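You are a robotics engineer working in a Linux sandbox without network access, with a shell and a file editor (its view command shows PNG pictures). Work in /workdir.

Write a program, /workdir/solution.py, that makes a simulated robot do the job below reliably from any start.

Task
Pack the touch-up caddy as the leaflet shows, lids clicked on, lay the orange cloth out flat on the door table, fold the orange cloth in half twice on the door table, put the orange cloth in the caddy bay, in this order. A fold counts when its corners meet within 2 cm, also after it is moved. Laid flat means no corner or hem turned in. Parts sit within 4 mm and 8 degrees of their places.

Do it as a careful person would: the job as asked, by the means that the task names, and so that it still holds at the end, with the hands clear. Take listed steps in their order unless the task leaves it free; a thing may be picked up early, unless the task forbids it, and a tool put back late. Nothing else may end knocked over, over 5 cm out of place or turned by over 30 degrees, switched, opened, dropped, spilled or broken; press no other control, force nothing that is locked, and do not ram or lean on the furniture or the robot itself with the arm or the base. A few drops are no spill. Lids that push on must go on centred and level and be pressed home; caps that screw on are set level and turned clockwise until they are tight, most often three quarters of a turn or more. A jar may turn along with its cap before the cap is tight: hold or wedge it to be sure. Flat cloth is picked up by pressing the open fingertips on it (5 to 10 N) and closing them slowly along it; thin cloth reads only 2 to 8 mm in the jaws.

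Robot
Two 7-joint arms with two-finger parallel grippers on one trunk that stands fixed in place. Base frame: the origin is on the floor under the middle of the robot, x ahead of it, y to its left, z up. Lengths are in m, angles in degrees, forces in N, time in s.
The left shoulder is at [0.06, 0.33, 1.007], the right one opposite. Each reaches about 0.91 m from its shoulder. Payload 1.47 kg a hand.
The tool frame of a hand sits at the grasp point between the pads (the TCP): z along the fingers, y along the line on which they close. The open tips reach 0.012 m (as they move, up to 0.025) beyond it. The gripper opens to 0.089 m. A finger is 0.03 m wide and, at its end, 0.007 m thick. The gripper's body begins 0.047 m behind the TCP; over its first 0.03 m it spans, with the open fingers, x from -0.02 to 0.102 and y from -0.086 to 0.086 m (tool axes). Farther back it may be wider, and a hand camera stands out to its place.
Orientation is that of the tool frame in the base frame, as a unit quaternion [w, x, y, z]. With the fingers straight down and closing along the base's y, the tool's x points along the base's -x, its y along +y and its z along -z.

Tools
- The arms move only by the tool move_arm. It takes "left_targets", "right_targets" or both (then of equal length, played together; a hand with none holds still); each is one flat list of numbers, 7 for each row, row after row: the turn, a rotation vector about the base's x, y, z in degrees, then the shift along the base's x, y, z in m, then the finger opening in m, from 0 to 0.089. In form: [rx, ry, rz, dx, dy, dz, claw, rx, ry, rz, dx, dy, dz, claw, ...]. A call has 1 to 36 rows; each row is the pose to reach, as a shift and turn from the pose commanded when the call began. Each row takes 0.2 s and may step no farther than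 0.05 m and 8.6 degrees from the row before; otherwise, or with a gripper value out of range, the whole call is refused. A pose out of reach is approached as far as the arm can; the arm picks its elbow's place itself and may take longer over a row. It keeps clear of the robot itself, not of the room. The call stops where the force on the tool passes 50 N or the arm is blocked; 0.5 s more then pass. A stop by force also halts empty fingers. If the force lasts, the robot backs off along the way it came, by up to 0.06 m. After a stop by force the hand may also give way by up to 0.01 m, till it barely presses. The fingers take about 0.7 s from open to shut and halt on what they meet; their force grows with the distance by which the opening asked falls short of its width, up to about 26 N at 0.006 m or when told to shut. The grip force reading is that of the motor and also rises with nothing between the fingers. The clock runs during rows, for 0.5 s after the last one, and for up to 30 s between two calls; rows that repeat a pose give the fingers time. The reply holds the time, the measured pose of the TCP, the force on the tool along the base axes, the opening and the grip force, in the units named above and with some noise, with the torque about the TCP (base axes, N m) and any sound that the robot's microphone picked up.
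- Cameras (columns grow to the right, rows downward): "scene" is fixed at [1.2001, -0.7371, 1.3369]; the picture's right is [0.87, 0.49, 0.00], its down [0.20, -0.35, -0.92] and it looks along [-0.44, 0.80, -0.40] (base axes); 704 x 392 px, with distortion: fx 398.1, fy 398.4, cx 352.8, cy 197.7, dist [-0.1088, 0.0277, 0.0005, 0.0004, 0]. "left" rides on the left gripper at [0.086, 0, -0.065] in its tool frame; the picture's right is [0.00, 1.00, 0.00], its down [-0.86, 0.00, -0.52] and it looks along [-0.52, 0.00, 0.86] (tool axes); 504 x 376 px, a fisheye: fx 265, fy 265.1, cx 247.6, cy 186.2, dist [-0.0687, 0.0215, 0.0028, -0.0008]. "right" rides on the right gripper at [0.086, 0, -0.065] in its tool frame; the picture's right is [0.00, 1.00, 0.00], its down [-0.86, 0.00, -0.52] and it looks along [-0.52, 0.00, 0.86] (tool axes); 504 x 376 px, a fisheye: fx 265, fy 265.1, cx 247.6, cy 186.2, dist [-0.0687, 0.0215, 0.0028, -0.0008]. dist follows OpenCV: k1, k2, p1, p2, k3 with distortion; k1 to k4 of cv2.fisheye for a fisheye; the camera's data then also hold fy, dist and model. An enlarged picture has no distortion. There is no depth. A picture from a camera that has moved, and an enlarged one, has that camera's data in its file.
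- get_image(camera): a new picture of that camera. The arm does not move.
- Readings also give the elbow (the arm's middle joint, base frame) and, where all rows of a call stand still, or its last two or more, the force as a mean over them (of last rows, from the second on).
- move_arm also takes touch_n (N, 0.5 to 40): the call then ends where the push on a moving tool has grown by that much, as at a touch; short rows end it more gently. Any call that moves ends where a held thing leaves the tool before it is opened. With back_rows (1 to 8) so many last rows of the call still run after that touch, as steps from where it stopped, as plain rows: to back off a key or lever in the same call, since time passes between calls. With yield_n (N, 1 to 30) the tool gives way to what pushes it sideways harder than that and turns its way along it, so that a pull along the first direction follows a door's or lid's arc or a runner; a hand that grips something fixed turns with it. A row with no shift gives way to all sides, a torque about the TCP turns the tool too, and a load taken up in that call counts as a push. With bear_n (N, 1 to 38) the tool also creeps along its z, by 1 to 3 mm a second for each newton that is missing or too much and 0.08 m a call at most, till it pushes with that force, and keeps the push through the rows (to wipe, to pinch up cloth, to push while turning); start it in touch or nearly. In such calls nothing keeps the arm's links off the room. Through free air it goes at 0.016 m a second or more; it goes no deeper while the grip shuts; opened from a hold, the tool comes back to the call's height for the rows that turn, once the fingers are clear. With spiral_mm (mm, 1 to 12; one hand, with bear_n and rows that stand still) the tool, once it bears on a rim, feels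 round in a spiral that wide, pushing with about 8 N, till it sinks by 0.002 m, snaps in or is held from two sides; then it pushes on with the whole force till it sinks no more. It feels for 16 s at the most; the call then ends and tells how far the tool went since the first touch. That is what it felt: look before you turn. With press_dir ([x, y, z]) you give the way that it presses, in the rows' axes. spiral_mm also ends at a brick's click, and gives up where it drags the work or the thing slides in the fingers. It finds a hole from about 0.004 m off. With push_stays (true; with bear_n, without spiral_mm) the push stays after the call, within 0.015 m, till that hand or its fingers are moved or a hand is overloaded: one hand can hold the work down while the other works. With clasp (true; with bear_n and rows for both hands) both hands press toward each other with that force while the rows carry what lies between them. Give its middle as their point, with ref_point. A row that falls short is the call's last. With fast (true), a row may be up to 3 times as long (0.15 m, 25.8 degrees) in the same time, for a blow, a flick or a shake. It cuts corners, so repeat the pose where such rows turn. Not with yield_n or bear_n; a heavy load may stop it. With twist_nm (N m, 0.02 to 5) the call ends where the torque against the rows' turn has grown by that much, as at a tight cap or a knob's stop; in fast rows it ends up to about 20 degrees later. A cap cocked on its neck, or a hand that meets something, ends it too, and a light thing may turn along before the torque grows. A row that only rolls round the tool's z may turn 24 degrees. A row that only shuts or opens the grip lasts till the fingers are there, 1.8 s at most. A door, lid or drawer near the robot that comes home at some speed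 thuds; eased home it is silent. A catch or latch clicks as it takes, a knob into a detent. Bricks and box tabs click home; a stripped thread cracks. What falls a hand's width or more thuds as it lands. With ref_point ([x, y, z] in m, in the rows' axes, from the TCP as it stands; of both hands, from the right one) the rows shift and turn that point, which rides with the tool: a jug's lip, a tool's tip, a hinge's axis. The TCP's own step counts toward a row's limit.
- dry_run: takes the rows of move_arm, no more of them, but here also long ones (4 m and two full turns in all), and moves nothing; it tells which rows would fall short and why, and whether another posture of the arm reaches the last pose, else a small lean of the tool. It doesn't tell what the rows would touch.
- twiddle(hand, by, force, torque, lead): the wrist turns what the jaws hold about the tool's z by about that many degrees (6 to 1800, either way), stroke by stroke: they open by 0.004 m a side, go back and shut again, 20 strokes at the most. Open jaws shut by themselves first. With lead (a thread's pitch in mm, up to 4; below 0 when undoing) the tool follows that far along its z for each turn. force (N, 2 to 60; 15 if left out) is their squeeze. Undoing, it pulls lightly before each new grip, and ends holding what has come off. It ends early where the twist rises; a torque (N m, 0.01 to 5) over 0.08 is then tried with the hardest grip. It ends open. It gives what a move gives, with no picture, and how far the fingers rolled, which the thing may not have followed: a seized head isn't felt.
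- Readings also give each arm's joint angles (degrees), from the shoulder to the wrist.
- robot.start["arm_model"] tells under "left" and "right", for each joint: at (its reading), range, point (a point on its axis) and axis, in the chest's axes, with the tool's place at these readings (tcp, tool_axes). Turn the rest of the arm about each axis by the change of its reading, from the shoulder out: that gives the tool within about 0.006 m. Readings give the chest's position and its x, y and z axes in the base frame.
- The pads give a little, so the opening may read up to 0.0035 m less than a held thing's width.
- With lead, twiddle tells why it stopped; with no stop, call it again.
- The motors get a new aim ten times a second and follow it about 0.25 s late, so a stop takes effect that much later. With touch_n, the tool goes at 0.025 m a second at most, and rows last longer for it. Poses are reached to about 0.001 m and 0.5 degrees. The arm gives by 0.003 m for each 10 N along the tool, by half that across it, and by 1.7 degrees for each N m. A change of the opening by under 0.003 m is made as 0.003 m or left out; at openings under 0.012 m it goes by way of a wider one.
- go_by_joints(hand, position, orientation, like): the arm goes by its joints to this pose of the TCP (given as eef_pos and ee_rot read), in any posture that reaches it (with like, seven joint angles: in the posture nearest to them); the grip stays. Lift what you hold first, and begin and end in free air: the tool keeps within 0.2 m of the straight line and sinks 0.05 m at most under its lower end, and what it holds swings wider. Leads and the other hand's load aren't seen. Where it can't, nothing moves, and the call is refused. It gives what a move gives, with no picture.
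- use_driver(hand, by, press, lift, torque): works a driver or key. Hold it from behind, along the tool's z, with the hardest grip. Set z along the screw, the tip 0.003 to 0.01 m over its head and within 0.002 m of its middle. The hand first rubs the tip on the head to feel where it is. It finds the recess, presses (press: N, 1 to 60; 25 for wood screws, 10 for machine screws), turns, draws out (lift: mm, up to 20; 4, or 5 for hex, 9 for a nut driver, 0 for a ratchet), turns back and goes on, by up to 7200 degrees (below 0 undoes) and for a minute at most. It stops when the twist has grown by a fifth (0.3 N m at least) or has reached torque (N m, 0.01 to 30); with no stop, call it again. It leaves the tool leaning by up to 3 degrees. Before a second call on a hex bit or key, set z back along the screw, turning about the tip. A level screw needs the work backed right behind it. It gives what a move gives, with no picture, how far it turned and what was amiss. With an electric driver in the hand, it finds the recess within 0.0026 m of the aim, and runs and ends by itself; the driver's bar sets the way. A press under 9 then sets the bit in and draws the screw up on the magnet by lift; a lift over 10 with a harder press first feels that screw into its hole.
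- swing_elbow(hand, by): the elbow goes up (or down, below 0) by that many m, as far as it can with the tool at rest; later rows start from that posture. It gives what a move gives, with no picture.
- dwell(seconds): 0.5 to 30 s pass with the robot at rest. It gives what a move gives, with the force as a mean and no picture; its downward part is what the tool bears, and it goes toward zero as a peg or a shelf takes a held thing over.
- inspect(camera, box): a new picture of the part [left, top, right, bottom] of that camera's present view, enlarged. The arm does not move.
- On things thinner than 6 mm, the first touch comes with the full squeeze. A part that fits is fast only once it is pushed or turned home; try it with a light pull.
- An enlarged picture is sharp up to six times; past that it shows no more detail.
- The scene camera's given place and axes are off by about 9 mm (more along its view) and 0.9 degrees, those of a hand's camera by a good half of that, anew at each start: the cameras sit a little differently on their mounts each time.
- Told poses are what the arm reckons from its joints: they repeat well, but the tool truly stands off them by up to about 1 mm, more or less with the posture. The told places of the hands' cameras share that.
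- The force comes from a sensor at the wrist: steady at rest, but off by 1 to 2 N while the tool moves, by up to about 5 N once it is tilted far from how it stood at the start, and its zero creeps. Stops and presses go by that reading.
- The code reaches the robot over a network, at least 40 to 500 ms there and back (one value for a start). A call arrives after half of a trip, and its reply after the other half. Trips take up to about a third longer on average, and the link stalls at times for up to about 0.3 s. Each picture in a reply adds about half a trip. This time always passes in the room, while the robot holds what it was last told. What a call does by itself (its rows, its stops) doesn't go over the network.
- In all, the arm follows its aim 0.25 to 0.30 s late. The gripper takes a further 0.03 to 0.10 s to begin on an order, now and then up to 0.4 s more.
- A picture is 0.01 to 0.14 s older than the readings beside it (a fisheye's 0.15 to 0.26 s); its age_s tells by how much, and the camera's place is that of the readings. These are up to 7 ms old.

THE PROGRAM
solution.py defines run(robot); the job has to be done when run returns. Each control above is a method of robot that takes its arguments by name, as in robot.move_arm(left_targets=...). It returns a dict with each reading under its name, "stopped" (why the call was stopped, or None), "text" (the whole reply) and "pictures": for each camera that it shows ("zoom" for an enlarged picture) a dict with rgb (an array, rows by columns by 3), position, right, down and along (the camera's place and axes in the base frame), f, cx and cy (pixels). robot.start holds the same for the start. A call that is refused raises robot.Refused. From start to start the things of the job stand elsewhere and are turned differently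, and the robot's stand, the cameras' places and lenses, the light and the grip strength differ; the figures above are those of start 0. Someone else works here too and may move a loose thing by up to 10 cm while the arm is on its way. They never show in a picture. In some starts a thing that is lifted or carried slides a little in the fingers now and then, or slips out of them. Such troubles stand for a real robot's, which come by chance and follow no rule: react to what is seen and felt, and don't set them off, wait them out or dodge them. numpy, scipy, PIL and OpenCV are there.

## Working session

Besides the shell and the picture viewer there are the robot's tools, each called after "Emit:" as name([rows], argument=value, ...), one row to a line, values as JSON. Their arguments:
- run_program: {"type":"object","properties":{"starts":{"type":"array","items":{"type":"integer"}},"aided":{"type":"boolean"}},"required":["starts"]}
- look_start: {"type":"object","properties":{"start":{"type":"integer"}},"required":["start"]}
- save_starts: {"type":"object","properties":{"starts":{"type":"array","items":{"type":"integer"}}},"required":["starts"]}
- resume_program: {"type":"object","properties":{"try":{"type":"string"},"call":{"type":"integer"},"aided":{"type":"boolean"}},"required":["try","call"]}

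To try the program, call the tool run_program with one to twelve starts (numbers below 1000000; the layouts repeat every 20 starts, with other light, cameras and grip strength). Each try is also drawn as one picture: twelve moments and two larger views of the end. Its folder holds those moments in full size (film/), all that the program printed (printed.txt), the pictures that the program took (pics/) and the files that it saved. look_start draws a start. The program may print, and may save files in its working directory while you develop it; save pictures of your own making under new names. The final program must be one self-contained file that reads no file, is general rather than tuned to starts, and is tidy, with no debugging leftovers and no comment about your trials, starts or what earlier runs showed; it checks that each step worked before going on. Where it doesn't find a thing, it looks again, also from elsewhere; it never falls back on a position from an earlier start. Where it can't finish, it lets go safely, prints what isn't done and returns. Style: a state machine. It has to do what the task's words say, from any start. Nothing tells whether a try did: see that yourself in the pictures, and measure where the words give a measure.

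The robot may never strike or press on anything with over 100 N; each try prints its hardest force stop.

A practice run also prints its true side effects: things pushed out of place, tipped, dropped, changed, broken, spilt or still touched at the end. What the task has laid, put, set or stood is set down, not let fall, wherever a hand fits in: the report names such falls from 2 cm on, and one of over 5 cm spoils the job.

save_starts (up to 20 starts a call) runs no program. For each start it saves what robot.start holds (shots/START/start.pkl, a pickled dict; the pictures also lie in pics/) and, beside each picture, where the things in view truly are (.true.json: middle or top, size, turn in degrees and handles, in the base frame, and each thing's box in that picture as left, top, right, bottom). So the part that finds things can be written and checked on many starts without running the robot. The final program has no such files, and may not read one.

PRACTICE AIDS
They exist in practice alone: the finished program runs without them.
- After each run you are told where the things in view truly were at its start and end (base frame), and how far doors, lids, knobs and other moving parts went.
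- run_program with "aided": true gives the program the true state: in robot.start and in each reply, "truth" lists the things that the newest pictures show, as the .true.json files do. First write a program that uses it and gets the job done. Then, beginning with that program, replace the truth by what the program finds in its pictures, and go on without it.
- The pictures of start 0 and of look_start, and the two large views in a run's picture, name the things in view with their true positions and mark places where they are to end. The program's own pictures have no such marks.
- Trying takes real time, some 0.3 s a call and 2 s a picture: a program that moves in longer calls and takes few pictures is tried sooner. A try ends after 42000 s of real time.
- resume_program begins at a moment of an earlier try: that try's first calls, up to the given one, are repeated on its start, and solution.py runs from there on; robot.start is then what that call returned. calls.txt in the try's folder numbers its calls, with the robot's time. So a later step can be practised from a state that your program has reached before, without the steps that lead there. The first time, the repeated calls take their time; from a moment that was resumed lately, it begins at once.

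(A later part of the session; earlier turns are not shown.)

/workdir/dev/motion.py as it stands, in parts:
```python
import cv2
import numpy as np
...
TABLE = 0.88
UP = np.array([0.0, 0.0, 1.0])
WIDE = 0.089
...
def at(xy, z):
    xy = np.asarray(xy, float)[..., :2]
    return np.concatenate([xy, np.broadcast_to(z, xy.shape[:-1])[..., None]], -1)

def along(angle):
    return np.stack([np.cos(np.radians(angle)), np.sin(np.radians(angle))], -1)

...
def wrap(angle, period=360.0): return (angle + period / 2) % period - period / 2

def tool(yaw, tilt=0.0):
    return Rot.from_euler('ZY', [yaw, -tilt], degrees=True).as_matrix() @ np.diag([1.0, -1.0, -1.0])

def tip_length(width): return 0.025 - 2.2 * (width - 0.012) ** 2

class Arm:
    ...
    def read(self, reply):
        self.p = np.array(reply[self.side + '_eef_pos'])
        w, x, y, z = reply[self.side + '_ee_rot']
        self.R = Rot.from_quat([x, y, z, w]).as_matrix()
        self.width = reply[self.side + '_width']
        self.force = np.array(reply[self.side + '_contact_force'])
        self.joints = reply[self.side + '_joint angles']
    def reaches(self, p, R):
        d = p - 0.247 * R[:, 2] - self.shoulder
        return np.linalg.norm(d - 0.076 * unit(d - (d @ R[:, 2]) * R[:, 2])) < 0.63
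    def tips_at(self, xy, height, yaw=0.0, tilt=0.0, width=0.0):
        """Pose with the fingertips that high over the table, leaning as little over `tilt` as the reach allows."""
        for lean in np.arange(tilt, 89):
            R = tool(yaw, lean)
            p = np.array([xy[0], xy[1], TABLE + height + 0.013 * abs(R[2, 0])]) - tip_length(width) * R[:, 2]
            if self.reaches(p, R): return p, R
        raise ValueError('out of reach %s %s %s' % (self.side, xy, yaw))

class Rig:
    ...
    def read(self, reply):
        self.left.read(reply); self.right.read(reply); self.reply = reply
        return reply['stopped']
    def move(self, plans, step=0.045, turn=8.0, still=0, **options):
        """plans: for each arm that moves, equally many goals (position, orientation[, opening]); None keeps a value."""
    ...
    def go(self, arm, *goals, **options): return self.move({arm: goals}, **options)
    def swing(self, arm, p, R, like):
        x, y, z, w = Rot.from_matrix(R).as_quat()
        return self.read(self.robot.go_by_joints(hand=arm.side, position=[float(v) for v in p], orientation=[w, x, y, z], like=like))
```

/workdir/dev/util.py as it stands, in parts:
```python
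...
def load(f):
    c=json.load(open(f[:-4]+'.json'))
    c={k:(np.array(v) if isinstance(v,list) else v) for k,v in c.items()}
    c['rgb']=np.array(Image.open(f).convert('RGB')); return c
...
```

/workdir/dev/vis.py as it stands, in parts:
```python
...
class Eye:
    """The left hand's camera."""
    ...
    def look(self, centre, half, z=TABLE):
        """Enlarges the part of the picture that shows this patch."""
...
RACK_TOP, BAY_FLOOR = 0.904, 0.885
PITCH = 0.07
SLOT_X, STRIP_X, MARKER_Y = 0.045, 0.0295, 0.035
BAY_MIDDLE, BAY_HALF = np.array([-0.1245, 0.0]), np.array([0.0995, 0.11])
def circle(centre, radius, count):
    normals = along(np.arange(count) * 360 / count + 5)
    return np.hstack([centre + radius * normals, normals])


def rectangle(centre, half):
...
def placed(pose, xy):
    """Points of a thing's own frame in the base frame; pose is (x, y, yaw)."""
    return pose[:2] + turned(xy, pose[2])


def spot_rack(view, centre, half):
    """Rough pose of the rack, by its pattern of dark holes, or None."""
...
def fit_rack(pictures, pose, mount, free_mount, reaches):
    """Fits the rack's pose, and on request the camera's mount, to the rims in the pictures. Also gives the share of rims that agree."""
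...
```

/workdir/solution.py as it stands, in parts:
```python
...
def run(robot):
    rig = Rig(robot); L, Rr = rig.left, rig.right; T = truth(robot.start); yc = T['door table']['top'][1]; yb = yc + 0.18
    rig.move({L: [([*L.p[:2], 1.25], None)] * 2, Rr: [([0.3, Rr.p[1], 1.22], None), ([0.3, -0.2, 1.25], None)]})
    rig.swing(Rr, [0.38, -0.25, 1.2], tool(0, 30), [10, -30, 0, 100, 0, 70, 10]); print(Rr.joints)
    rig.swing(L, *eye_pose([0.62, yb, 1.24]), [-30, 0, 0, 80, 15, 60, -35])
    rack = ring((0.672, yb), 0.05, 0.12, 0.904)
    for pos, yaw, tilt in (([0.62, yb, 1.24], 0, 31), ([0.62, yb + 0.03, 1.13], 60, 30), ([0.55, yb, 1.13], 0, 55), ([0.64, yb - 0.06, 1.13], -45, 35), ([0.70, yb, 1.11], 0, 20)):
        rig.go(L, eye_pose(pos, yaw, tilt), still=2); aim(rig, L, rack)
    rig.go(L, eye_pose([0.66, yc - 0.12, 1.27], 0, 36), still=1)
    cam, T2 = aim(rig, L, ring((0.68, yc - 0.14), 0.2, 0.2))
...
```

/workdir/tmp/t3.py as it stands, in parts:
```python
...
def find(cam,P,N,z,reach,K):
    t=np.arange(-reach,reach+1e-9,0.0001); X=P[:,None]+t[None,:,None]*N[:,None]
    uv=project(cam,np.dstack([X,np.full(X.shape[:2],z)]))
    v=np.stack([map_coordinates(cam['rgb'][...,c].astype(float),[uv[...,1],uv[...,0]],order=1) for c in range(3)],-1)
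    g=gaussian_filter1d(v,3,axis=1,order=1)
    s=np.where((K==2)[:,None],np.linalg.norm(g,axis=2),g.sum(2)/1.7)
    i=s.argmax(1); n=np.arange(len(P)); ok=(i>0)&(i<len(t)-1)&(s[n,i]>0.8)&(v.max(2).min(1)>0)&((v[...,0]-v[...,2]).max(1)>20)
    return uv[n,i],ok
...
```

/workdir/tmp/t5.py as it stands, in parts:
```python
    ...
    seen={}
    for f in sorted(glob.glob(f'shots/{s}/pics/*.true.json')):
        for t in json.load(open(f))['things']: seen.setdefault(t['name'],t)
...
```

View /workdir/tmp/z.png

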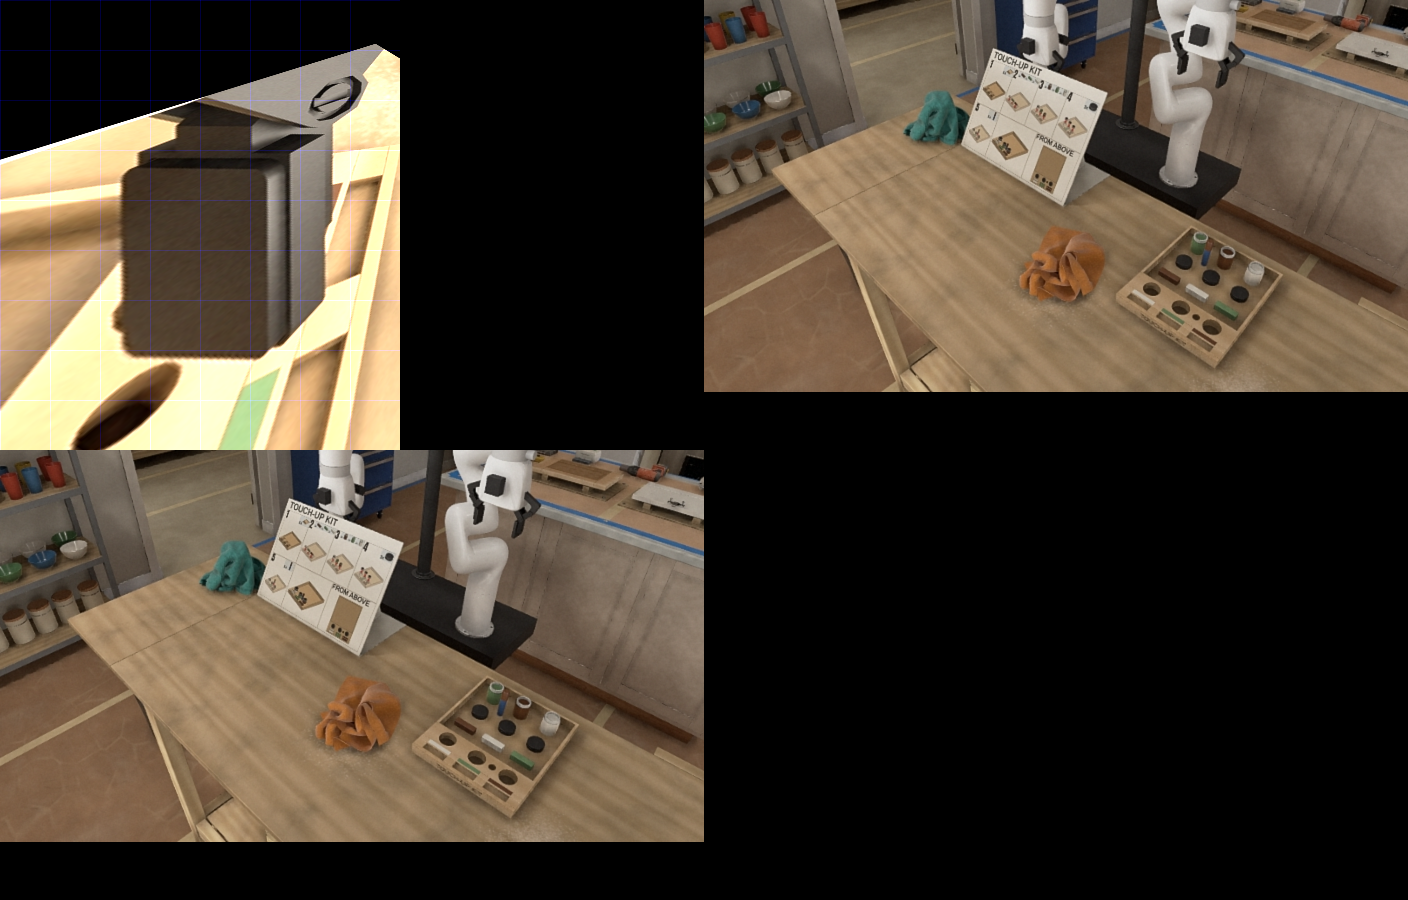

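```bash
cd /workdir; sed -i 's/0.013 \* abs(R\[2, 0\])/0.014 * abs(R[2, 0])/' dev/motion.py
cat > dev/pack.py <<'E'


# ---------------------------------------------------------------- parts and how to take them

@dataclass(frozen=True)
class Kind:
    name: str
    length: float
    width: float
    height: float
    grip_height: float   # of the fingertips over the part's foot
    seat_z: float        # of the foot when the part is home
    mouth_z: float       # of the foot when it enters its seat

    @property
    def round(self):
        return self.length == self.width

    def outline(self):
        return circle(0, self.width / 2, 36) if self.round else rectangle(np.zeros(2), [self.width / 2, self.length / 2])


STICK = Kind('stick', 0.048, 0.014, 0.014, 0.0045, 0.8975, RACK_TOP)
JAR = Kind('jar', 0.035, 0.035, 0.043, 0.0215, BAY_FLOOR, RACK_TOP)
LID = Kind('lid', 0.037, 0.037, 0.012, 0.002, 0.920, 0.928)
MARKER = Kind('marker', 0.015, 0.015, 0.072, 0.053, BAY_FLOOR, RACK_TOP)


@dataclass
class Part:
    kind: Kind
    colour: str
    pose: np.ndarray
    foot: float

    def cloud(self):
        rim = placed(self.pose, self.kind.outline()[:, :2])
        if not self.kind.round:
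            rim = np.vstack([rim, placed(self.pose, np.array([(a, b) for a in (-0.5, 0.5) for b in (-0.5, 0.5)]) * [self.kind.width, self.kind.length])])
        return np.vstack([at(rim, self.foot + h) for h in np.arange(self.kind.height, 0, -0.005)])


@dataclass
class Grasp:
    turn: float      # of the tool against the part
    tilt: float
    shift: float     # of the fingers along the tool's x
    span: float      # of the part between the fingers
    opening: float
    height: float

    def pose(self, pose, foot):
        yaw = pose[2] + self.turn
        R = tool(yaw, self.tilt)
        lean = np.radians(self.tilt)
        tips = at(pose[:2] + self.shift * along(yaw), foot + self.height + 0.014 * np.sin(lean))
        return tips - tip_length(self.span) * R[:, 2], R


def caddy_cloud(rack):
    walls = [BAY_MIDDLE + (BAY_HALF + grown) * np.array(side) for grown in (0, 0.006)
             for s in np.linspace(-1, 1, 60) for side in ((s, -1), (s, 1), (-1, s), (1, s))]
    walls += [(x, y) for x in np.arange(-0.025, 0.061, 0.003) for y in (-0.116, 0.116)]
    return np.vstack([at(placed(rack, walls), z) for z in (RACK_TOP, RACK_TOP - 0.006, RACK_TOP - 0.012)])


def clearance(p, R, opening, cloud):
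    """Least distance from the hand to the points; below zero where it would hit them."""
    x, y, z = ((cloud - p) @ R).T
    behind = tip_length(opening) - z
    fingers = np.max([abs(x) - 0.015, abs(y) - opening / 2 - 0.0075 - 0.15 * np.maximum(behind, 0), -behind], 0)
    links = np.max([abs(x) - 0.02, abs(y) - opening / 2 - 0.035, 0.036 - behind], 0)
    body = np.max([abs(x - 0.04) - 0.065, abs(y) - 0.086, z + 0.047], 0)
    return min(fingers.min(), links.min(), body.min())


def plan_transfer(arm, part, goal, goal_foot, cloud):
    """The best grasp for taking the part to the goal: (room around the fingers, grasp, pose to take it in, pose to leave it in)."""
    kind, best = part.kind, (-np.inf, None)
    symmetry = 15 if kind.round else 180
    ways = [(0, kind.length)] if kind.round else [(0, kind.length), (90, kind.width)]
    for turn, span in ways:
        for shift in [0.0] if kind.round else np.arange(-0.015, 0.0151, 0.003):
            for tilt in range(0, 31, 3):
                grasp = Grasp(turn, tilt, shift, span, span + (0.016 if kind.round else 0.008), kind.grip_height)

                def variants(pose, foot):
                    poses = [np.array([*pose[:2], yaw]) for yaw in wrap(pose[2], symmetry) + np.arange(-360, 361, symmetry) if -75 <= yaw + turn <= 115]
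                    return sorted((q for q in poses if arm.reaches(*grasp.pose(q, foot))), key=lambda q: abs(q[2] + turn - 15))

                ends = variants(goal, goal_foot)
                for start in variants(part.pose, part.foot) if ends else []:
                    room = clearance(*grasp.pose(start, part.foot), grasp.opening, cloud)
                    score = min(room, 0.006 if kind.round else 0.003) - 0.05 * abs(shift - 0.0001 * tilt) - 3e-5 * tilt - 6e-6 * (abs(start[2] + turn - 15) + turn)
                    if score > best[0]:
                        best = score, (room, grasp, start, ends[0])
    return best[1]
E
sed -i 's/^import cv2/from dataclasses import dataclass\n\nimport cv2/' dev/motion.py
cat > dev/dbg.py <<'E'

def tru(things):
    d = {}
    for t in things or []: d.setdefault(t['name'], t)
    return d
def true_parts(things, off):
    out = []
    for t in things:
        for k in (STICK, LID, JAR, MARKER):
            if t['name'].endswith(k.name):
                out.append(Part(k, t['name'].split()[0], np.array([t['centre'][0] + off[0], t['centre'][1] + off[1], t['yaw'] - 90]), t['foot_top_z'][0])); break
    return out
def begin(robot):
    np.set_printoptions(precision=4, suppress=True, linewidth=200)
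    rig = Rig(robot); L, Rr = rig.left, rig.right; eye = Eye(rig)
    rig.move({L: [([*L.p[:2], 1.25], None)] * 2, Rr: [([0.3, Rr.p[1], 1.22], None), ([0.3, -0.2, 1.25], None)]})
    rig.swing(Rr, [0.38, -0.25, 1.2], tool(0, 30), [10, -30, 0, 100, 0, 70, 10])
    rig.swing(L, *eye.pose([0.56, 0.6, 1.33], 0, 28), [-30, 0, 0, 80, 15, 60, -35])
    view = eye.look((0.62, 0.6), (0.2, 0.3))
    rack = spot_rack(view, (0.62, 0.6), (0.22, 0.35)); pictures = [view.picture]
    for y, yaw in ((0.06, 0), (0.0, 80), (0, -45), (-0.06, 0)):
        rig.go(L, L.tips_at(placed(rack, (0.0, y)), 0.11, rack[2] + yaw, 20), still=2)
        pictures.append(eye.look(placed(rack, (0.018, 0)), (0.05, 0.12), RACK_TOP).picture)
    rack, eye.mount, ok = fit_rack(pictures, rack, eye.mount, True, (0.008, 0.005, 0.003, 0.0015, 0.001))
    print('rack', rack, eye.mount, ok)
    return rig, eye, rack
E
cat > dev/e7.py <<'E'
def snd(rig):
    t = rig.reply['text']; i = t.lower().find('sound'); return t[i:i + 60].replace('\n', '|') if i >= 0 else ''
def run(robot):
    rig, eye, rack = begin(robot); L = rig.left
    yb = tru(robot.start['truth'])['door table']['top'][1] + 0.18
    off = rack[:2] - [0.6545, yb]
    Y = dict(white=-PITCH, sage=0, walnut=PITCH)
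    todo = [(STICK, c, (SLOT_X, Y[c])) for c in ('white', 'walnut', 'sage')] + [(JAR, c, (0, Y[c])) for c in ('white', 'walnut', 'sage')] + [(LID, 'jar', (0, y)) for y in (PITCH, 0, -PITCH)] + [(MARKER, 'stain', (0, MARKER_Y))]
    def overview():
        rig.go(L, (*eye.pose(at(placed(rack, (-0.11, 0)), 1.27), rack[2], 25), WIDE), still=1)
        eye.look(placed(rack, (-0.09, 0)), 0.17); return true_parts(eye.truth, off)
    for kind, colour, own in todo:
        parts = overview(); goal = np.array([*placed(rack, own), rack[2]])
        c = [p for p in parts if p.kind is kind and p.colour == colour and p.foot < 0.89]
        if not c: print('missing', kind.name, colour); continue
        part = max(c, key=lambda p: p.pose[1])
        cloud = np.vstack([caddy_cloud(rack)] + [p.cloud() for p in parts if p is not part])
        room, g, start, end = plan_transfer(L, part, goal, kind.seat_z, cloud)
        print('==', kind.name, colour, 'room %.4f' % room, g.turn, g.tilt, round(g.shift, 3), start, end, 't', rig.reply['time_s'])
        p, R = g.pose(start, part.foot); high = 0.975 - part.foot - g.height
        rig.go(L, (p + high * UP, R, WIDE), still=1)
        eye.look(part.pose, 0.05, part.foot + 0.01)
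        now = min((q for q in true_parts(eye.truth, off) if q.kind is kind and q.colour == colour), key=lambda q: np.linalg.norm(q.pose[:2] - part.pose[:2]), default=None)
        if now is None or np.linalg.norm(now.pose[:2] - part.pose[:2]) > 0.003: print('MOVED', now); todo.append((kind, colour, own)); continue
        rig.go(L, (None, None, g.opening), (p + (kind.height + 0.008 - g.height) * UP, R))
        s = rig.go(L, (p, R), step=0.004, touch_n=5)
        if s: print('blocked', s, L.p - p); rig.go(L, (p + high * UP, R)); continue
        rig.go(L, (None, None, max(g.span - 0.008, 0)), still=1); print('held', L.width, L.force, L.p - p)
        top = cloud[np.min([np.linalg.norm(cloud[:, :2] - (start[:2] + s * (end[:2] - start[:2])), axis=1) for s in np.linspace(0, 1, 9)], 0) < 0.06, 2]
        carry = max(top.max(), kind.mouth_z) + 0.01
        s = rig.go(L, g.pose(start, carry), g.pose(end, carry), g.pose(end, kind.mouth_z + 0.008), step=0.03, still=1)
        if s: print('carry stop', s)
        v = eye.look(end, (0.05, 0.09), RACK_TOP); r2, _, ok = fit_rack([v.picture], rack, eye.mount, False, (0.002, 0.001))
        print('rack now', (r2 - rack) * [1000, 1000, 1], ok, 'w', L.width, [(t['centre'], t['yaw'], t['tilt']) for t in eye.truth if t['name'].endswith(kind.name) and t['foot_top_z'][0] > kind.mouth_z + 0.003], end[:2] - off)
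        p, R = g.pose(end, kind.mouth_z); depth = 0.0035 if kind is STICK else kind.mouth_z - kind.seat_z + 0.002
        rig.go(L, (p + 0.003 * UP, R))
        s = rig.go(L, (p - depth * UP, R), step=0.002, touch_n=4); print('in', bool(s), L.p - p, L.force, snd(rig))
        if kind is LID or (p - L.p)[2] < 0.0025:
            s = rig.go(L, (None, None), still=2, bear_n=20 if kind is LID else 8, spiral_mm=3, press_dir=[0, 0, -1]); print('spiral', s, L.p - p, L.force, snd(rig)); print(rig.reply['text'][:400])
        rig.go(L, (None, None, g.opening), still=1); rig.go(L, (L.p + 0.03 * UP, None))
        if kind is LID:
            p, R = L.tips_at(end, 0.928 + 0.012 + 0.004 - TABLE, end[2] + g.turn, g.tilt); p[:2] += 0.012 * along(end[2] + g.turn) * (g.tilt > 0)
            rig.go(L, (p + 0.01 * UP, R, 0.008), still=1); rig.go(L, (p, R))
            s = rig.go(L, (p - 0.02 * UP, R), step=0.002, touch_n=3); print('lid top', L.p - p, L.force, snd(rig))
            s = rig.go(L, (L.p - 0.02 * UP, R), step=0.001, touch_n=38); print('pressed', s, L.p - p, L.force, snd(rig))
        rig.go(L, (at(L.p, 1.01), None))
    overview(); print(rig.reply['time_s'])
E
cat dev/motion.py dev/vis.py dev/pack.py dev/dbg.py dev/e7.py > solution.py
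cat > tmp/t7.py <<'E'
exec(open('solution.py').read())
import json,glob,time
np.set_printoptions(precision=3,suppress=True)
for s in (1,2,3,4,5,6,8,10,11,12,14,16,17):
    seen={}
    for f in sorted(glob.glob(f'shots/{s}/pics/*.true.json')):
        for t in json.load(open(f))['things']: seen[t['name'],str(t.get('centre'))]=t
    th=list(seen.values()); yb=tru(th)['door table']['top'][1]+.18; rack=np.array([.6545,yb,0]); parts=true_parts(th,(0,0)); L=Arm('left')
    Y = dict(white=-PITCH, sage=0, walnut=PITCH)
    for part in parts:
        if s!=3 and (part.kind is not STICK or part.colour!='sage'): continue
        k=part.kind; own=(SLOT_X,Y[part.colour]) if k is STICK else (0,Y[part.colour]) if k is JAR else (0,.035) if k is MARKER else (0,(part.pose[1]-yb)*70/68)
        order=[STICK,JAR,LID,MARKER]
        cloud=np.vstack([caddy_cloud(rack)]+[p.cloud() for p in parts if p is not part and order.index(p.kind)>=order.index(k) and not(p.kind is STICK and part.colour=='sage')]); t=time.time()
        room,g,a,b=plan_transfer(L,part,np.array([*placed(rack,own),0]),k.seat_z,cloud)
        print(s,k.name,part.colour,'room %.4f'%room,g.turn,g.tilt,round(g.shift,3),a,b,round(time.time()-t,2))
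E
python tmp/t7.py
```

```text
1 stick sage room 0.0030 0 9 -0.009 [ 0.62   0.719 -2.   ] [0.7  0.68 0.  ] 0.07
2 stick sage room -0.0019 90 15 0.006 [   0.603    0.72  -110.   ] [0.7  0.63 0.  ] 0.09
3 jar white room 0.0090 0 0 0.0 [0.47  0.748 0.   ] [ 0.654  0.61  15.   ] 0.06
3 stick white room 0.0074 0 6 -0.0 [0.59 0.68 0.  ] [0.7  0.61 0.  ] 0.1
3 jar sage room 0.0065 0 6 0.0 [0.47  0.612 0.   ] [ 0.654  0.68  15.   ] 0.06
3 stick sage room 0.0043 0 12 -0.0 [0.59  0.748 0.   ] [0.7  0.68 0.  ] 0.08
3 jar walnut room 0.0076 0 12 0.0 [0.47 0.68 0.  ] [ 0.654  0.75  15.   ] 0.04
3 stick walnut room 0.0042 0 21 0.003 [0.59  0.612 0.   ] [0.7  0.75 0.  ] 0.04
3 marker stain room 0.0420 0 9 0.0 [ 0.5    0.646 15.   ] [ 0.654  0.715 15.   ] 0.04
3 lid jar room 0.0087 0 0 0.0 [  0.53    0.612 -60.   ] [ 0.654  0.61  15.   ] 0.06
3 lid jar room 0.0068 0 3 0.0 [ 0.53  0.68 30.  ] [ 0.654  0.68  15.   ] 0.05
3 lid jar room 0.0062 0 12 0.0 [ 0.53   0.748 45.   ] [ 0.654  0.75  15.   ] 0.04
4 stick sage room 0.0027 0 18 0.015 [ 0.613  0.806 88.   ] [0.7  0.68 0.  ] 0.07
5 stick sage room -0.0063 0 30 0.009 [ 0.648  0.807 95.   ] [0.7  0.68 0.  ] 0.05
6 stick sage room 0.0089 90 21 0.003 [  0.596   0.738 -74.   ] [0.7  0.68 0.  ] 0.07
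8 stick sage room 0.0033 90 21 0.003 [  0.602   0.749 -62.   ] [0.7  0.68 0.  ] 0.05
10 stick sage room -0.0016 0 12 -0.003 [  0.614   0.751 -12.   ] [0.7  0.68 0.  ] 0.07
11 stick sage room 0.0033 90 3 -0.015 [   0.62     0.718 -119.   ] [0.7  0.58 0.  ] 0.11
12 stick sage room 0.0029 0 12 0.015 [ 0.633  0.759 81.   ] [0.7  0.63 0.  ] 0.09
14 stick sage room 0.0068 90 24 0.003 [0.632 0.823 0.   ] [0.7  0.68 0.  ] 0.06
16 stick sage room 0.0016 90 27 -0.015 [   0.616    0.814 -112.   ] [0.7  0.68 0.  ] 0.07
17 stick sage room 0.0035 0 24 0.009 [ 0.638  0.819 82.   ] [0.7  0.68 0.  ] 0.06
```

```bash
cd /workdir; cat >> dev/dbg.py <<'E'
import builtins
def print(*a):
    with open('log.txt', 'a') as f: builtins.print(*a, file=f)
E
cat dev/motion.py dev/vis.py dev/pack.py dev/dbg.py dev/e7.py > solution.py
```

```text
(no output)
```

Emit:
run_program(starts=[3,4,8,16], aided=true)

```text
start 3: the program ran to its end; ended at 355 s after 164 calls; force stops 0; side effects: none; picture: runs/011_start3/film.png
truly, at the start (base frame, m): white touch-up jar middle [0.47, 0.748, 0.906], turned 90.0 degrees; white wax stick middle [0.59, 0.68, 0.892], turned 90.0 degrees; sage touch-up jar middle [0.47, 0.612, 0.906], turned 90.0 degrees; sage wax stick middle [0.59, 0.748, 0.892], turned 90.0 degrees; walnut touch-up jar middle [0.47, 0.68, 0.906], turned 90.0 degrees; walnut wax stick middle [0.59, 0.612, 0.892], turned 90.0 degrees; stain marker middle [0.5, 0.646, 0.921], turned 90.0 degrees; jar lid middle [0.53, 0.612, 0.891], turned 90.0 degrees; jar lid middle [0.53, 0.68, 0.891], turned 90.0 degrees; jar lid middle [0.53, 0.748, 0.891], turned 90.0 degrees; orange cloth middle [0.733, 0.427, 0.899], its own corners [[0.759, 0.375, 0.881],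 [0.823, 0.455, 0.882], [0.754, 0.511, 0.887], [0.638, 0.309, 0.881]], 32% lying open; door table top [0.7, 0.5, 0.88], turned 90.0 degrees; caddy bay top [0.53, 0.68, 0.885], turned 90.0 degrees; leaflet middle [0.47, 0.07, 1.013], turned 90.0 degrees; teal t-shirt middle [0.556, -0.252, 0.918], its own corners (two of the hem, then the upper outer ends) [[0.637, -0.264, 0.882], [0.548, -0.279, 0.881], [0.537, -0.152, 0.881], [0.61, -0.327, 0.882]], the middle of its top edge [0.468, -0.192, 0.882], 16% lying open
truly, at the end (base frame, m): white touch-up jar middle [0.677, 0.62, 0.913], turned 82.0 degrees; white wax stick middle [0.724, 0.619, 0.905], turned 90.0 degrees; sage touch-up jar middle [0.679, 0.691, 0.913], turned 91.0 degrees; sage wax stick middle [0.732, 0.678, 0.911], turned 90.0 degrees; walnut touch-up jar middle [0.678, 0.758, 0.913], turned 97.0 degrees; walnut wax stick middle [0.733, 0.748, 0.911], turned 90.0 degrees; stain marker middle [0.61, 0.719, 0.892], turned 90.0 degrees; jar lid middle [0.552, 0.624, 0.891], turned 89.0 degrees; jar lid middle [0.553, 0.69, 0.891], turned 89.0 degrees; jar lid middle [0.534, 0.599, 0.898], turned 68.0 degrees; orange cloth middle [0.733, 0.427, 0.899], its own corners [[0.759, 0.375, 0.881], [0.823, 0.455, 0.882], [0.754, 0.511, 0.887], [0.638, 0.309, 0.881]], 32% lying open; door table top [0.7, 0.5, 0.88], turned 90.0 degrees; caddy bay top [0.555, 0.69, 0.885], turned 90.0 degrees; touch-up caddy middle [0.595, 0.689, 0.892], turned 90.0 degrees; teal t-shirt middle [0.556, -0.252, 0.918], its own corners (two of the hem, then the upper outer ends) [[0.637, -0.264, 0.882], [0.548, -0.279, 0.881], [0.537, -0.152, 0.881], [0.61, -0.327, 0.882]], the middle of its top edge [0.468, -0.192, 0.882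], 16% lying open; leaflet middle [0.47, 0.07, 1.013], turned 90.0 degrees

start 4: the program ran to its end; ended at 351 s after 171 calls; force stops 0; side effects: none; picture: runs/011_start4/film.png
truly, at the start (base frame, m): white touch-up jar middle [0.47, 0.748, 0.906], turned 90.0 degrees; white wax stick middle [0.59, 0.68, 0.892], turned 90.0 degrees; sage touch-up jar middle [0.47, 0.612, 0.906], turned 90.0 degrees; sage wax stick middle [0.613, 0.806, 0.887], turned -2.0 degrees; walnut touch-up jar middle [0.47, 0.68, 0.906], turned 90.0 degrees; walnut wax stick middle [0.59, 0.612, 0.892], turned 90.0 degrees; stain marker middle [0.5, 0.646, 0.921], turned 90.0 degrees; jar lid middle [0.53, 0.612, 0.891], turned 90.0 degrees; jar lid middle [0.53, 0.68, 0.891], turned 90.0 degrees; jar lid middle [0.53, 0.748, 0.891], turned 90.0 degrees; orange cloth middle [0.735, 0.378, 0.9], its own corners [[0.754, 0.342, 0.881], [0.822, 0.417, 0.881], [0.772, 0.451, 0.926], [0.63, 0.272, 0.881]], 28% lying open; door table top [0.7, 0.5, 0.88], turned 90.0 degrees; caddy bay top [0.53, 0.68, 0.885], turned 90.0 degrees; leaflet middle [0.508, 0.084, 1.013], turned 92.0 degrees; teal t-shirt middle [0.556, -0.252, 0.918], its own corners (two of the hem, then the upper outer ends) [[0.637, -0.264, 0.882], [0.548, -0.279, 0.881], [0.537, -0.152, 0.881], [0.61, -0.327, 0.882]], the middle of its top edge [0.468, -0.192, 0.882], 16% lying open
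truly, at the end (base frame, m): white touch-up jar middle [0.658, 0.611, 0.906], turned 106.0 degrees; white wax stick middle [0.703, 0.612, 0.905], turned 91.0 degrees; sage touch-up jar middle [0.657, 0.682, 0.906], turned 105.0 degrees; sage wax stick middle [0.702, 0.683, 0.905], turned -90.0 degrees; walnut touch-up jar middle [0.656, 0.753, 0.906], turned 116.0 degrees; walnut wax stick middle [0.701, 0.752, 0.905], turned 91.0 degrees; stain marker middle [0.688, 0.721, 0.911], turned 91.0 degrees; jar lid middle [0.658, 0.611, 0.927], turned 165.0 degrees; jar lid middle [0.657, 0.682, 0.927], turned 75.0 degrees; jar lid middle [0.656, 0.753, 0.927], turned 60.0 degrees; orange cloth middle [0.735, 0.378, 0.9], its own corners [[0.754, 0.342, 0.881], [0.822, 0.417, 0.881], [0.772, 0.451, 0.926], [0.63, 0.272, 0.881]], 28% lying open; door table top [0.7, 0.5, 0.88], turned 90.0 degrees; caddy bay top [0.533, 0.681, 0.885], turned 90.0 degrees; touch-up caddy middle [0.572, 0.681, 0.892], turned 90.0 degrees; teal t-shirt middle [0.556, -0.252, 0.918], its own corners (two of the hem, then the upper outer ends) [[0.637, -0.264, 0.882], [0.548, -0.279, 0.881], [0.537, -0.152, 0.881], [0.61, -0.327, 0.882]], the middle of its top edge [0.468, -0.192, 0.882], 16% lying open; leaflet middle [0.508, 0.084, 1.013], turned 92.0 degrees

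start 8: the program ran to its end; ended at 288 s after 169 calls; force stops 0; side effects: none; picture: runs/011_start8/film.png
truly, at the start (base frame, m): white touch-up jar middle [0.47, 0.748, 0.906], turned 90.0 degrees; white wax stick middle [0.59, 0.68, 0.892], turned 90.0 degrees; sage touch-up jar middle [0.47, 0.612, 0.906], turned 90.0 degrees; sage wax stick middle [0.602, 0.749, 0.892], turned -152.0 degrees; walnut touch-up jar middle [0.47, 0.68, 0.906], turned 90.0 degrees; walnut wax stick middle [0.59, 0.612, 0.892], turned 90.0 degrees; stain marker middle [0.5, 0.646, 0.921], turned 90.0 degrees; jar lid middle [0.53, 0.612, 0.891], turned 90.0 degrees; jar lid middle [0.53, 0.68, 0.891], turned 90.0 degrees; jar lid middle [0.53, 0.748, 0.891], turned 90.0 degrees; orange cloth middle [0.641, 0.341, 0.902], its own corners [[0.662, 0.318, 0.881], [0.718, 0.388, 0.882], [0.66, 0.405, 0.929], [0.576, 0.234, 0.9]], 24% lying open; door table top [0.7, 0.5, 0.88], turned 90.0 degrees; caddy bay top [0.531, 0.68, 0.885], turned 90.0 degrees; leaflet middle [0.488, 0.073, 1.013], turned 90.0 degrees; touch-up caddy middle [0.57, 0.68, 0.892], turned 90.0 degrees
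truly, at the end (base frame, m): white touch-up jar middle [0.657, 0.611, 0.906], turned 104.0 degrees; white wax stick middle [0.701, 0.611, 0.905], turned 90.0 degrees; sage touch-up jar middle [0.657, 0.681, 0.906], turned 104.0 degrees; sage wax stick middle [0.7, 0.682, 0.905], turned -89.0 degrees; walnut touch-up jar middle [0.656, 0.751, 0.906], turned 118.0 degrees; walnut wax stick middle [0.7, 0.751, 0.905], turned 91.0 degrees; stain marker middle [0.655, 0.717, 0.921], turned 91.0 degrees; jar lid middle [0.657, 0.611, 0.927], turned 164.0 degrees; jar lid middle [0.657, 0.681, 0.927], turned 74.0 degrees; jar lid middle [0.656, 0.751, 0.927], turned 60.0 degrees; orange cloth middle [0.641, 0.341, 0.902], its own corners [[0.662, 0.318, 0.881], [0.718, 0.388, 0.882], [0.66, 0.405, 0.929], [0.576, 0.234, 0.9]], 24% lying open; door table top [0.7, 0.5, 0.88], turned 90.0 degrees; caddy bay top [0.532, 0.68, 0.885], turned 91.0 degrees; touch-up caddy middle [0.571, 0.681, 0.892], turned 91.0 degrees; teal t-shirt middle [0.556, -0.252, 0.918], its own corners (two of the hem, then the upper outer ends) [[0.637, -0.264, 0.882], [0.548, -0.279, 0.881], [0.537, -0.152, 0.881], [0.61, -0.328, 0.882]], the middle of its top edge [0.468, -0.192, 0.882], 16% lying open; leaflet middle [0.488, 0.073, 1.013], turned 90.0 degrees

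start 16: the program ran to its end; ended at 392 s after 173 calls; force stops 0; side effects: none; picture: runs/011_start16/film.png
truly, at the start (base frame, m): white touch-up jar middle [0.47, 0.748, 0.906], turned 90.0 degrees; white wax stick middle [0.59, 0.68, 0.892], turned 90.0 degrees; sage touch-up jar middle [0.47, 0.612, 0.906], turned 90.0 degrees; sage wax stick middle [0.616, 0.814, 0.887], turned 158.0 degrees; walnut touch-up jar middle [0.47, 0.68, 0.906], turned 90.0 degrees; walnut wax stick middle [0.59, 0.612, 0.892], turned 90.0 degrees; stain marker middle [0.5, 0.646, 0.921], turned 90.0 degrees; jar lid middle [0.53, 0.612, 0.891], turned 90.0 degrees; jar lid middle [0.53, 0.68, 0.891], turned 90.0 degrees; jar lid middle [0.53, 0.748, 0.891], turned 90.0 degrees; orange cloth middle [0.604, 0.365, 0.9], its own corners [[0.634, 0.331, 0.881], [0.678, 0.399, 0.894], [0.617, 0.445, 0.909], [0.571, 0.348, 0.934]], 21% lying open; door table top [0.7, 0.5, 0.88], turned 90.0 degrees; caddy bay top [0.531, 0.68, 0.885], turned 90.0 degrees; leaflet middle [0.51, 0.081, 1.013], turned 83.0 degrees; touch-up caddy middle [0.57, 0.68, 0.892], turned 90.0 degrees; teal t-shirt middle [0.556, -0.252, 0.918], its own corners (two of the hem, then the upper outer ends) [[0.637, -0.264, 0.882], [0.548, -0.279, 0.881], [0.537, -0.152, 0.881], [0.61, -0.328, 0.882]], the middle of its top edge [0.468, -0.192, 0.882], 16% lying open
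truly, at the end (base frame, m): white touch-up jar middle [0.657, 0.61, 0.906], turned 89.0 degrees; white wax stick middle [0.703, 0.611, 0.905], turned 91.0 degrees; sage touch-up jar middle [0.656, 0.68, 0.906], turned 15.0 degrees; sage wax stick middle [0.702, 0.681, 0.905], turned -90.0 degrees; walnut touch-up jar middle [0.655, 0.75, 0.906], turned 116.0 degrees; walnut wax stick middle [0.695, 0.755, 0.911], turned 92.0 degrees; stain marker middle [0.689, 0.715, 0.911], turned 92.0 degrees; jar lid middle [0.657, 0.61, 0.928], turned 156.0 degrees; jar lid middle [0.656, 0.68, 0.927], turned 74.0 degrees; jar lid middle [0.655, 0.75, 0.927], turned 91.0 degrees; orange cloth middle [0.604, 0.365, 0.9], its own corners [[0.634, 0.331, 0.881], [0.678, 0.399, 0.894], [0.617, 0.445, 0.909], [0.571, 0.348, 0.934]], 21% lying open; door table top [0.7, 0.5, 0.88], turned 90.0 degrees; caddy bay top [0.532, 0.679, 0.885], turned 91.0 degrees; touch-up caddy middle [0.572, 0.68, 0.892], turned 91.0 degrees; teal t-shirt middle [0.556, -0.252, 0.918], its own corners (two of the hem, then the upper outer ends) [[0.637, -0.264, 0.882], [0.548, -0.279, 0.881], [0.537, -0.152, 0.881], [0.61, -0.328, 0.882]], the middle of its top edge [0.468, -0.192, 0.882], 16% lying open; leaflet middle [0.51, 0.081, 1.013], turned 83.0 degrees
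```

```bash
cd /workdir; echo; cut -c1-210 runs/011_start3/log.txt | grep -v '^\(left\|right\|time\|chest\)' | head -32; echo ======; cut -c1-230 runs/011_start4/log.txt | grep -v '^\(left\|right\|time\|chest\)'
```

```text
rack [ 0.6538  0.6798 -0.255 ] [-0.0019  0.0012 -0.0012  0.0023 -0.0068  0.0065] 0.9968
== stick white room 0.0073 0 3 -0.0 [0.5893 0.6798 0.    ] [ 0.6985  0.6096 -0.255 ] t 26.4
held 0.0479 [-0.1  0.2  0.1] [ 0.0002  0.0001 -0.0001]
rack now [ 0.7392  0.2118 -0.0609] 0.672 w 0.0479 [([0.699, 0.609, 0.919], 90.0, 1)] [0.6992 0.6098]
in False [-0.0004  0.0007 -0.0004] [-0.9  0.3  3.5] 
spiral None [-0.0068  0.0094 -0.0043] [-4.4  0.3  9.5] 
== stick walnut room 0.0141 0 21 0.003 [0.5813 0.6228 0.    ] [ 0.6991  0.7496 -0.255 ] t 53.0
held 0.0479 [0.  0.2 2.1] [-0.0002  0.0001  0.0003]
rack now [-0.6342 -0.6741 -0.6446] 0.136 w 0.0479 [([0.699, 0.75, 0.919], 89.0, 0)] [0.6998 0.7498]
in True [ 0.0002 -0.0003  0.0003] [0.  0.4 0.8] 
spiral None [ 0.0034 -0.0002  0.0002] [-0.4  2.2  7.4] 
== stick sage room 0.0126 90 21 0.003 [0.5833 0.7588 0.    ] [ 0.6988  0.6796 -0.255 ] t 89.2
held 0.0143 [0.4 0.5 0.3] [ 0.     -0.0002  0.0005]
rack now [-0.6517  1.2209 -0.5592] 0.232 w 0.0143 [([0.699, 0.68, 0.918], 90.0, 0)] [0.6995 0.6798]
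in True [-0.0003  0.0001  0.0007] [-0.2  0.4  0.9] 
spiral None [0.003  0.0001 0.0001] [-0.2  2.8  8.3] 
== jar white room 0.0047 0 0 0.0 [ 0.4633  0.7598 15.    ] [ 0.6535  0.6098 14.745 ] t 127.2
held 0.0347 [-0.5  0.1  0. ] [-0.0003  0.0001  0.0006]
rack now [-0.3835 -0.4367 -0.0129] 0.164 w 0.0347 [([0.654, 0.61, 0.933], 90.0, 0)] [0.6542 0.61  ]
in True [0.0007 0.0002 0.0007] [-0.8  0.5  0.7] 
spiral None [0.0042 0.0008 0.0005] [-2.4  1.8  8.8] 
== jar walnut room 0.0076 0 12 0.0 [0.4623 0.6918 0.    ] [ 0.6541  0.7498 14.745 ] t 163.4
held 0.0347 [-0.4 -0.2  0. ] [0.0005 0.0001 0.0009]
rack now [-0.1564 -0.0569 -1.0735] 0.224 w 0.0347 [([0.654, 0.75, 0.932], 104.0, 1)] [0.6548 0.75  ]
in True [ 0.0001 -0.0001  0.0007] [-0.3 -0.2  0.6] 
spiral None [0.0029 0.0003 0.0004] [-0.6  2.1  6.9] 
== jar sage room 0.0082 0 3 0.0 [ 0.4623  0.6238 15.    ] [ 0.6538  0.6798 14.745 ] t 200.5
held 0.0347 [-0.1  0.1  0.3] [0.0008 0.0006 0.0006]
rack now [-0.1235  1.4352 -0.5004] 0.32 w 0.0347 [([0.652, 0.679, 0.933], 89.0, 1)] [0.6545 0.68  ]
in True [ 0.     -0.      0.0005] [-0.5  0.2  1. ] 
spiral None [0.0032 0.0003 0.0002] [-2.   0.9  7.7] 
== lid jar room 0.0067 0 12 0.0 [ 0.5293  0.7588 74.    ] [ 0.6541  0.7498 14.745 ] t 237.5
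======
rack [ 0.6555  0.6796 -0.023 ] [ 0.0014 -0.0047  0.0061 -0.0016 -0.0002  0.0009] 1.0016
== stick white room 0.0074 0 6 -0.0 [0.591  0.6796 0.    ] [ 0.7005  0.6096 -0.023 ] t 29.4
held 0.0481 [0.3 0.  0.4] [-0.0006 -0.0002 -0.0001]
rack now [-0.1557  0.5981 -0.0249] 0.56 w 0.0481 [([0.7, 0.61, 0.919], 90.0, 0)] [0.6995 0.61  ]
in False [ 0.0002  0.0002 -0.0031] [-0.1  0.2  0.4] 
== stick walnut room 0.0042 0 21 -0.0 [0.591  0.6116 0.    ] [ 0.7005  0.7496 -0.023 ] t 52.1
held 0.0481 [ 0.4 -0.5  3.4] [ 0.001  -0.0003  0.0029]
rack now [ 0.3746  0.274  -0.0597] 0.488 w 0.0481 [] [0.6995 0.75  ]
in True [0.0002 0.0001 0.0028] [-0.1  0.1  1.4] 
spiral stopped in row 3 (left hand): it sank and bears again, or is held from two sides; the commanded pose is now the measured one [ 0.0002  0.0002 -0.0032] [0.9 0.8 1.5] 
== stick sage room 0.0027 0 18 0.015 [ 0.614   0.8056 88.    ] [ 0.7005  0.6796 -0.023 ] t 78.8
held 0.0481 [-0.1  0.9  0.6] [ 0.     -0.0001  0.    ]
rack now [-0.0679  0.4786  0.0292] 0.456 w 0.0481 [([0.7, 0.68, 0.919], -90.0, 0)] [0.6995 0.68  ]
in False [-0.001   0.0006 -0.0033] [0.2 0.6 0.7] 
== jar white room 0.0091 0 0 0.0 [0.471  0.7476 0.    ] [ 0.6555  0.6096 14.977 ] t 104.9
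held 0.0347 [-0.1  0.3  0.2] [0.     0.0004 0.0009]
rack now [-0.1698  0.2362  0.044 ] 0.44 w 0.0347 [([0.655, 0.61, 0.933], 105.0, 1)] [0.6545 0.61  ]
in False [ 0.0007  0.0002 -0.0182] [-0.5 -0.1  3.5] 
== jar walnut room 0.0076 0 12 0.0 [0.471  0.6796 0.    ] [ 0.6555  0.7496 14.977 ] t 130.3
held 0.0347 [0.5 0.5 0.6] [ 0.0002 -0.0001  0.0009]
rack now [-0.3155  0.271  -0.0272] 0.576 w 0.0347 [([0.654, 0.75, 0.932], 105.0, 0)] [0.6545 0.75  ]
in False [ 0.0005  0.0007 -0.0184] [-0.2  0.   3.1] 
== jar sage room 0.0065 0 6 0.0 [0.471  0.6116 0.    ] [ 0.6555  0.6796 14.977 ] t 155.5
held 0.0347 [0.  0.1 0.3] [-0.0001  0.0004 -0.0004]
rack now [-0.4138  0.5143  0.0351] 0.708 w 0.0347 [([0.654, 0.68, 0.934], 105.0, 0)] [0.6545 0.68  ]
in False [ 0.0001  0.     -0.0193] [0.  0.1 1.5] 
== lid jar room 0.0062 0 12 0.0 [ 0.531   0.7476 45.    ] [ 0.6555  0.7496 14.977 ] t 181.1
held 0.0367 [0.3 0.3 0.3] [-0.0001  0.0001 -0.0001]
rack now [-0.2603  0.3132 -0.0454] 0.524 w 0.0367 [([0.655, 0.75, 0.942], 60.0, 1)] [0.6545 0.75  ]
in True [ 0.0001  0.0002 -0.0058] [0.1 0.3 0.9] 
spiral None [ 0.0013  0.0032 -0.006 ] [-0.9 -2.   7.9] 
lid top [ 0.0002  0.0006 -0.0092] [0.  0.  0.8] 
pressed None [ 0.001  -0.0001 -0.0106] [-3.4 -3.4 19.3] 
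== lid jar room 0.0068 0 3 0.0 [ 0.533   0.6806 30.    ] [ 0.6555  0.6796 14.977 ] t 232.8
held 0.0367 [ 0.  -0.1 -0.1] [ 0.0007  0.0001 -0.0008]
rack now [ 1.5001  1.8084 -0.2458] 0.432 w 0.0367 [([0.654, 0.68, 0.943], 75.0, 1)] [0.6545 0.68  ]
in True [ 0.0003  0.0002 -0.0009] [ 0.3  0.2 -0.2] 
spiral stopped in row 3 (left hand): it sank and bears again, or is held from two sides; the commanded pose is now the measured one [ 0.0026  0.0021 -0.0083] [0.5 0.  2.2] 
lid top [ 0.0001  0.0002 -0.0104] [ 0.5 -0.2  0.6] 
pressed None [ 0.0008  0.0004 -0.011 ] [-2.5 -1.  21.4] 
== lid jar room 0.0097 0 0 0.0 [  0.534    0.6126 -60.    ] [ 0.6555  0.6096 14.977 ] t 271.5
held 0.0367 [ 0.2  0.  -0.1] [-0.0003  0.0005 -0.0003]
rack now [ 2.0053  1.765  -1.8881] 0.252 w 0.0367 [([0.656, 0.61, 0.942], 165.0, 1)] [0.6545 0.61  ]
in True [-0.0001  0.0005 -0.0002] [0.4 0.  0.5] 
spiral stopped in row 3 (left hand): it sank and bears again, or is held from two sides; the commanded pose is now the measured one [ 0.0027  0.0006 -0.0081] [-0.3 -0.2  0.7] 
lid top [ 0.0003 -0.0002 -0.0104] [ 0.1 -0.1  0.3] 
pressed None [ 0.0007 -0.     -0.0109] [-5.8 -1.2 23.6] 
== marker stain room 0.0430 0 9 0.0 [ 0.504   0.6466 15.    ] [ 0.6555  0.7146 14.977 ] t 310.8
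held 0.0148 [0.3 0.2 0.3] [-0.     -0.0004  0.0004]
rack now [2.0695 1.8411 0.1269] 0.548 w 0.0148 [([0.654, 0.715, 0.948], 90.0, 1)] [0.6545 0.715 ]
in True [ 0.0002 -0.0001  0.0004] [0.1 0.4 0.5] 
spiral None [-0.002  -0.001  -0.0017] [0.1 1.1 7.8] 
350.8
```

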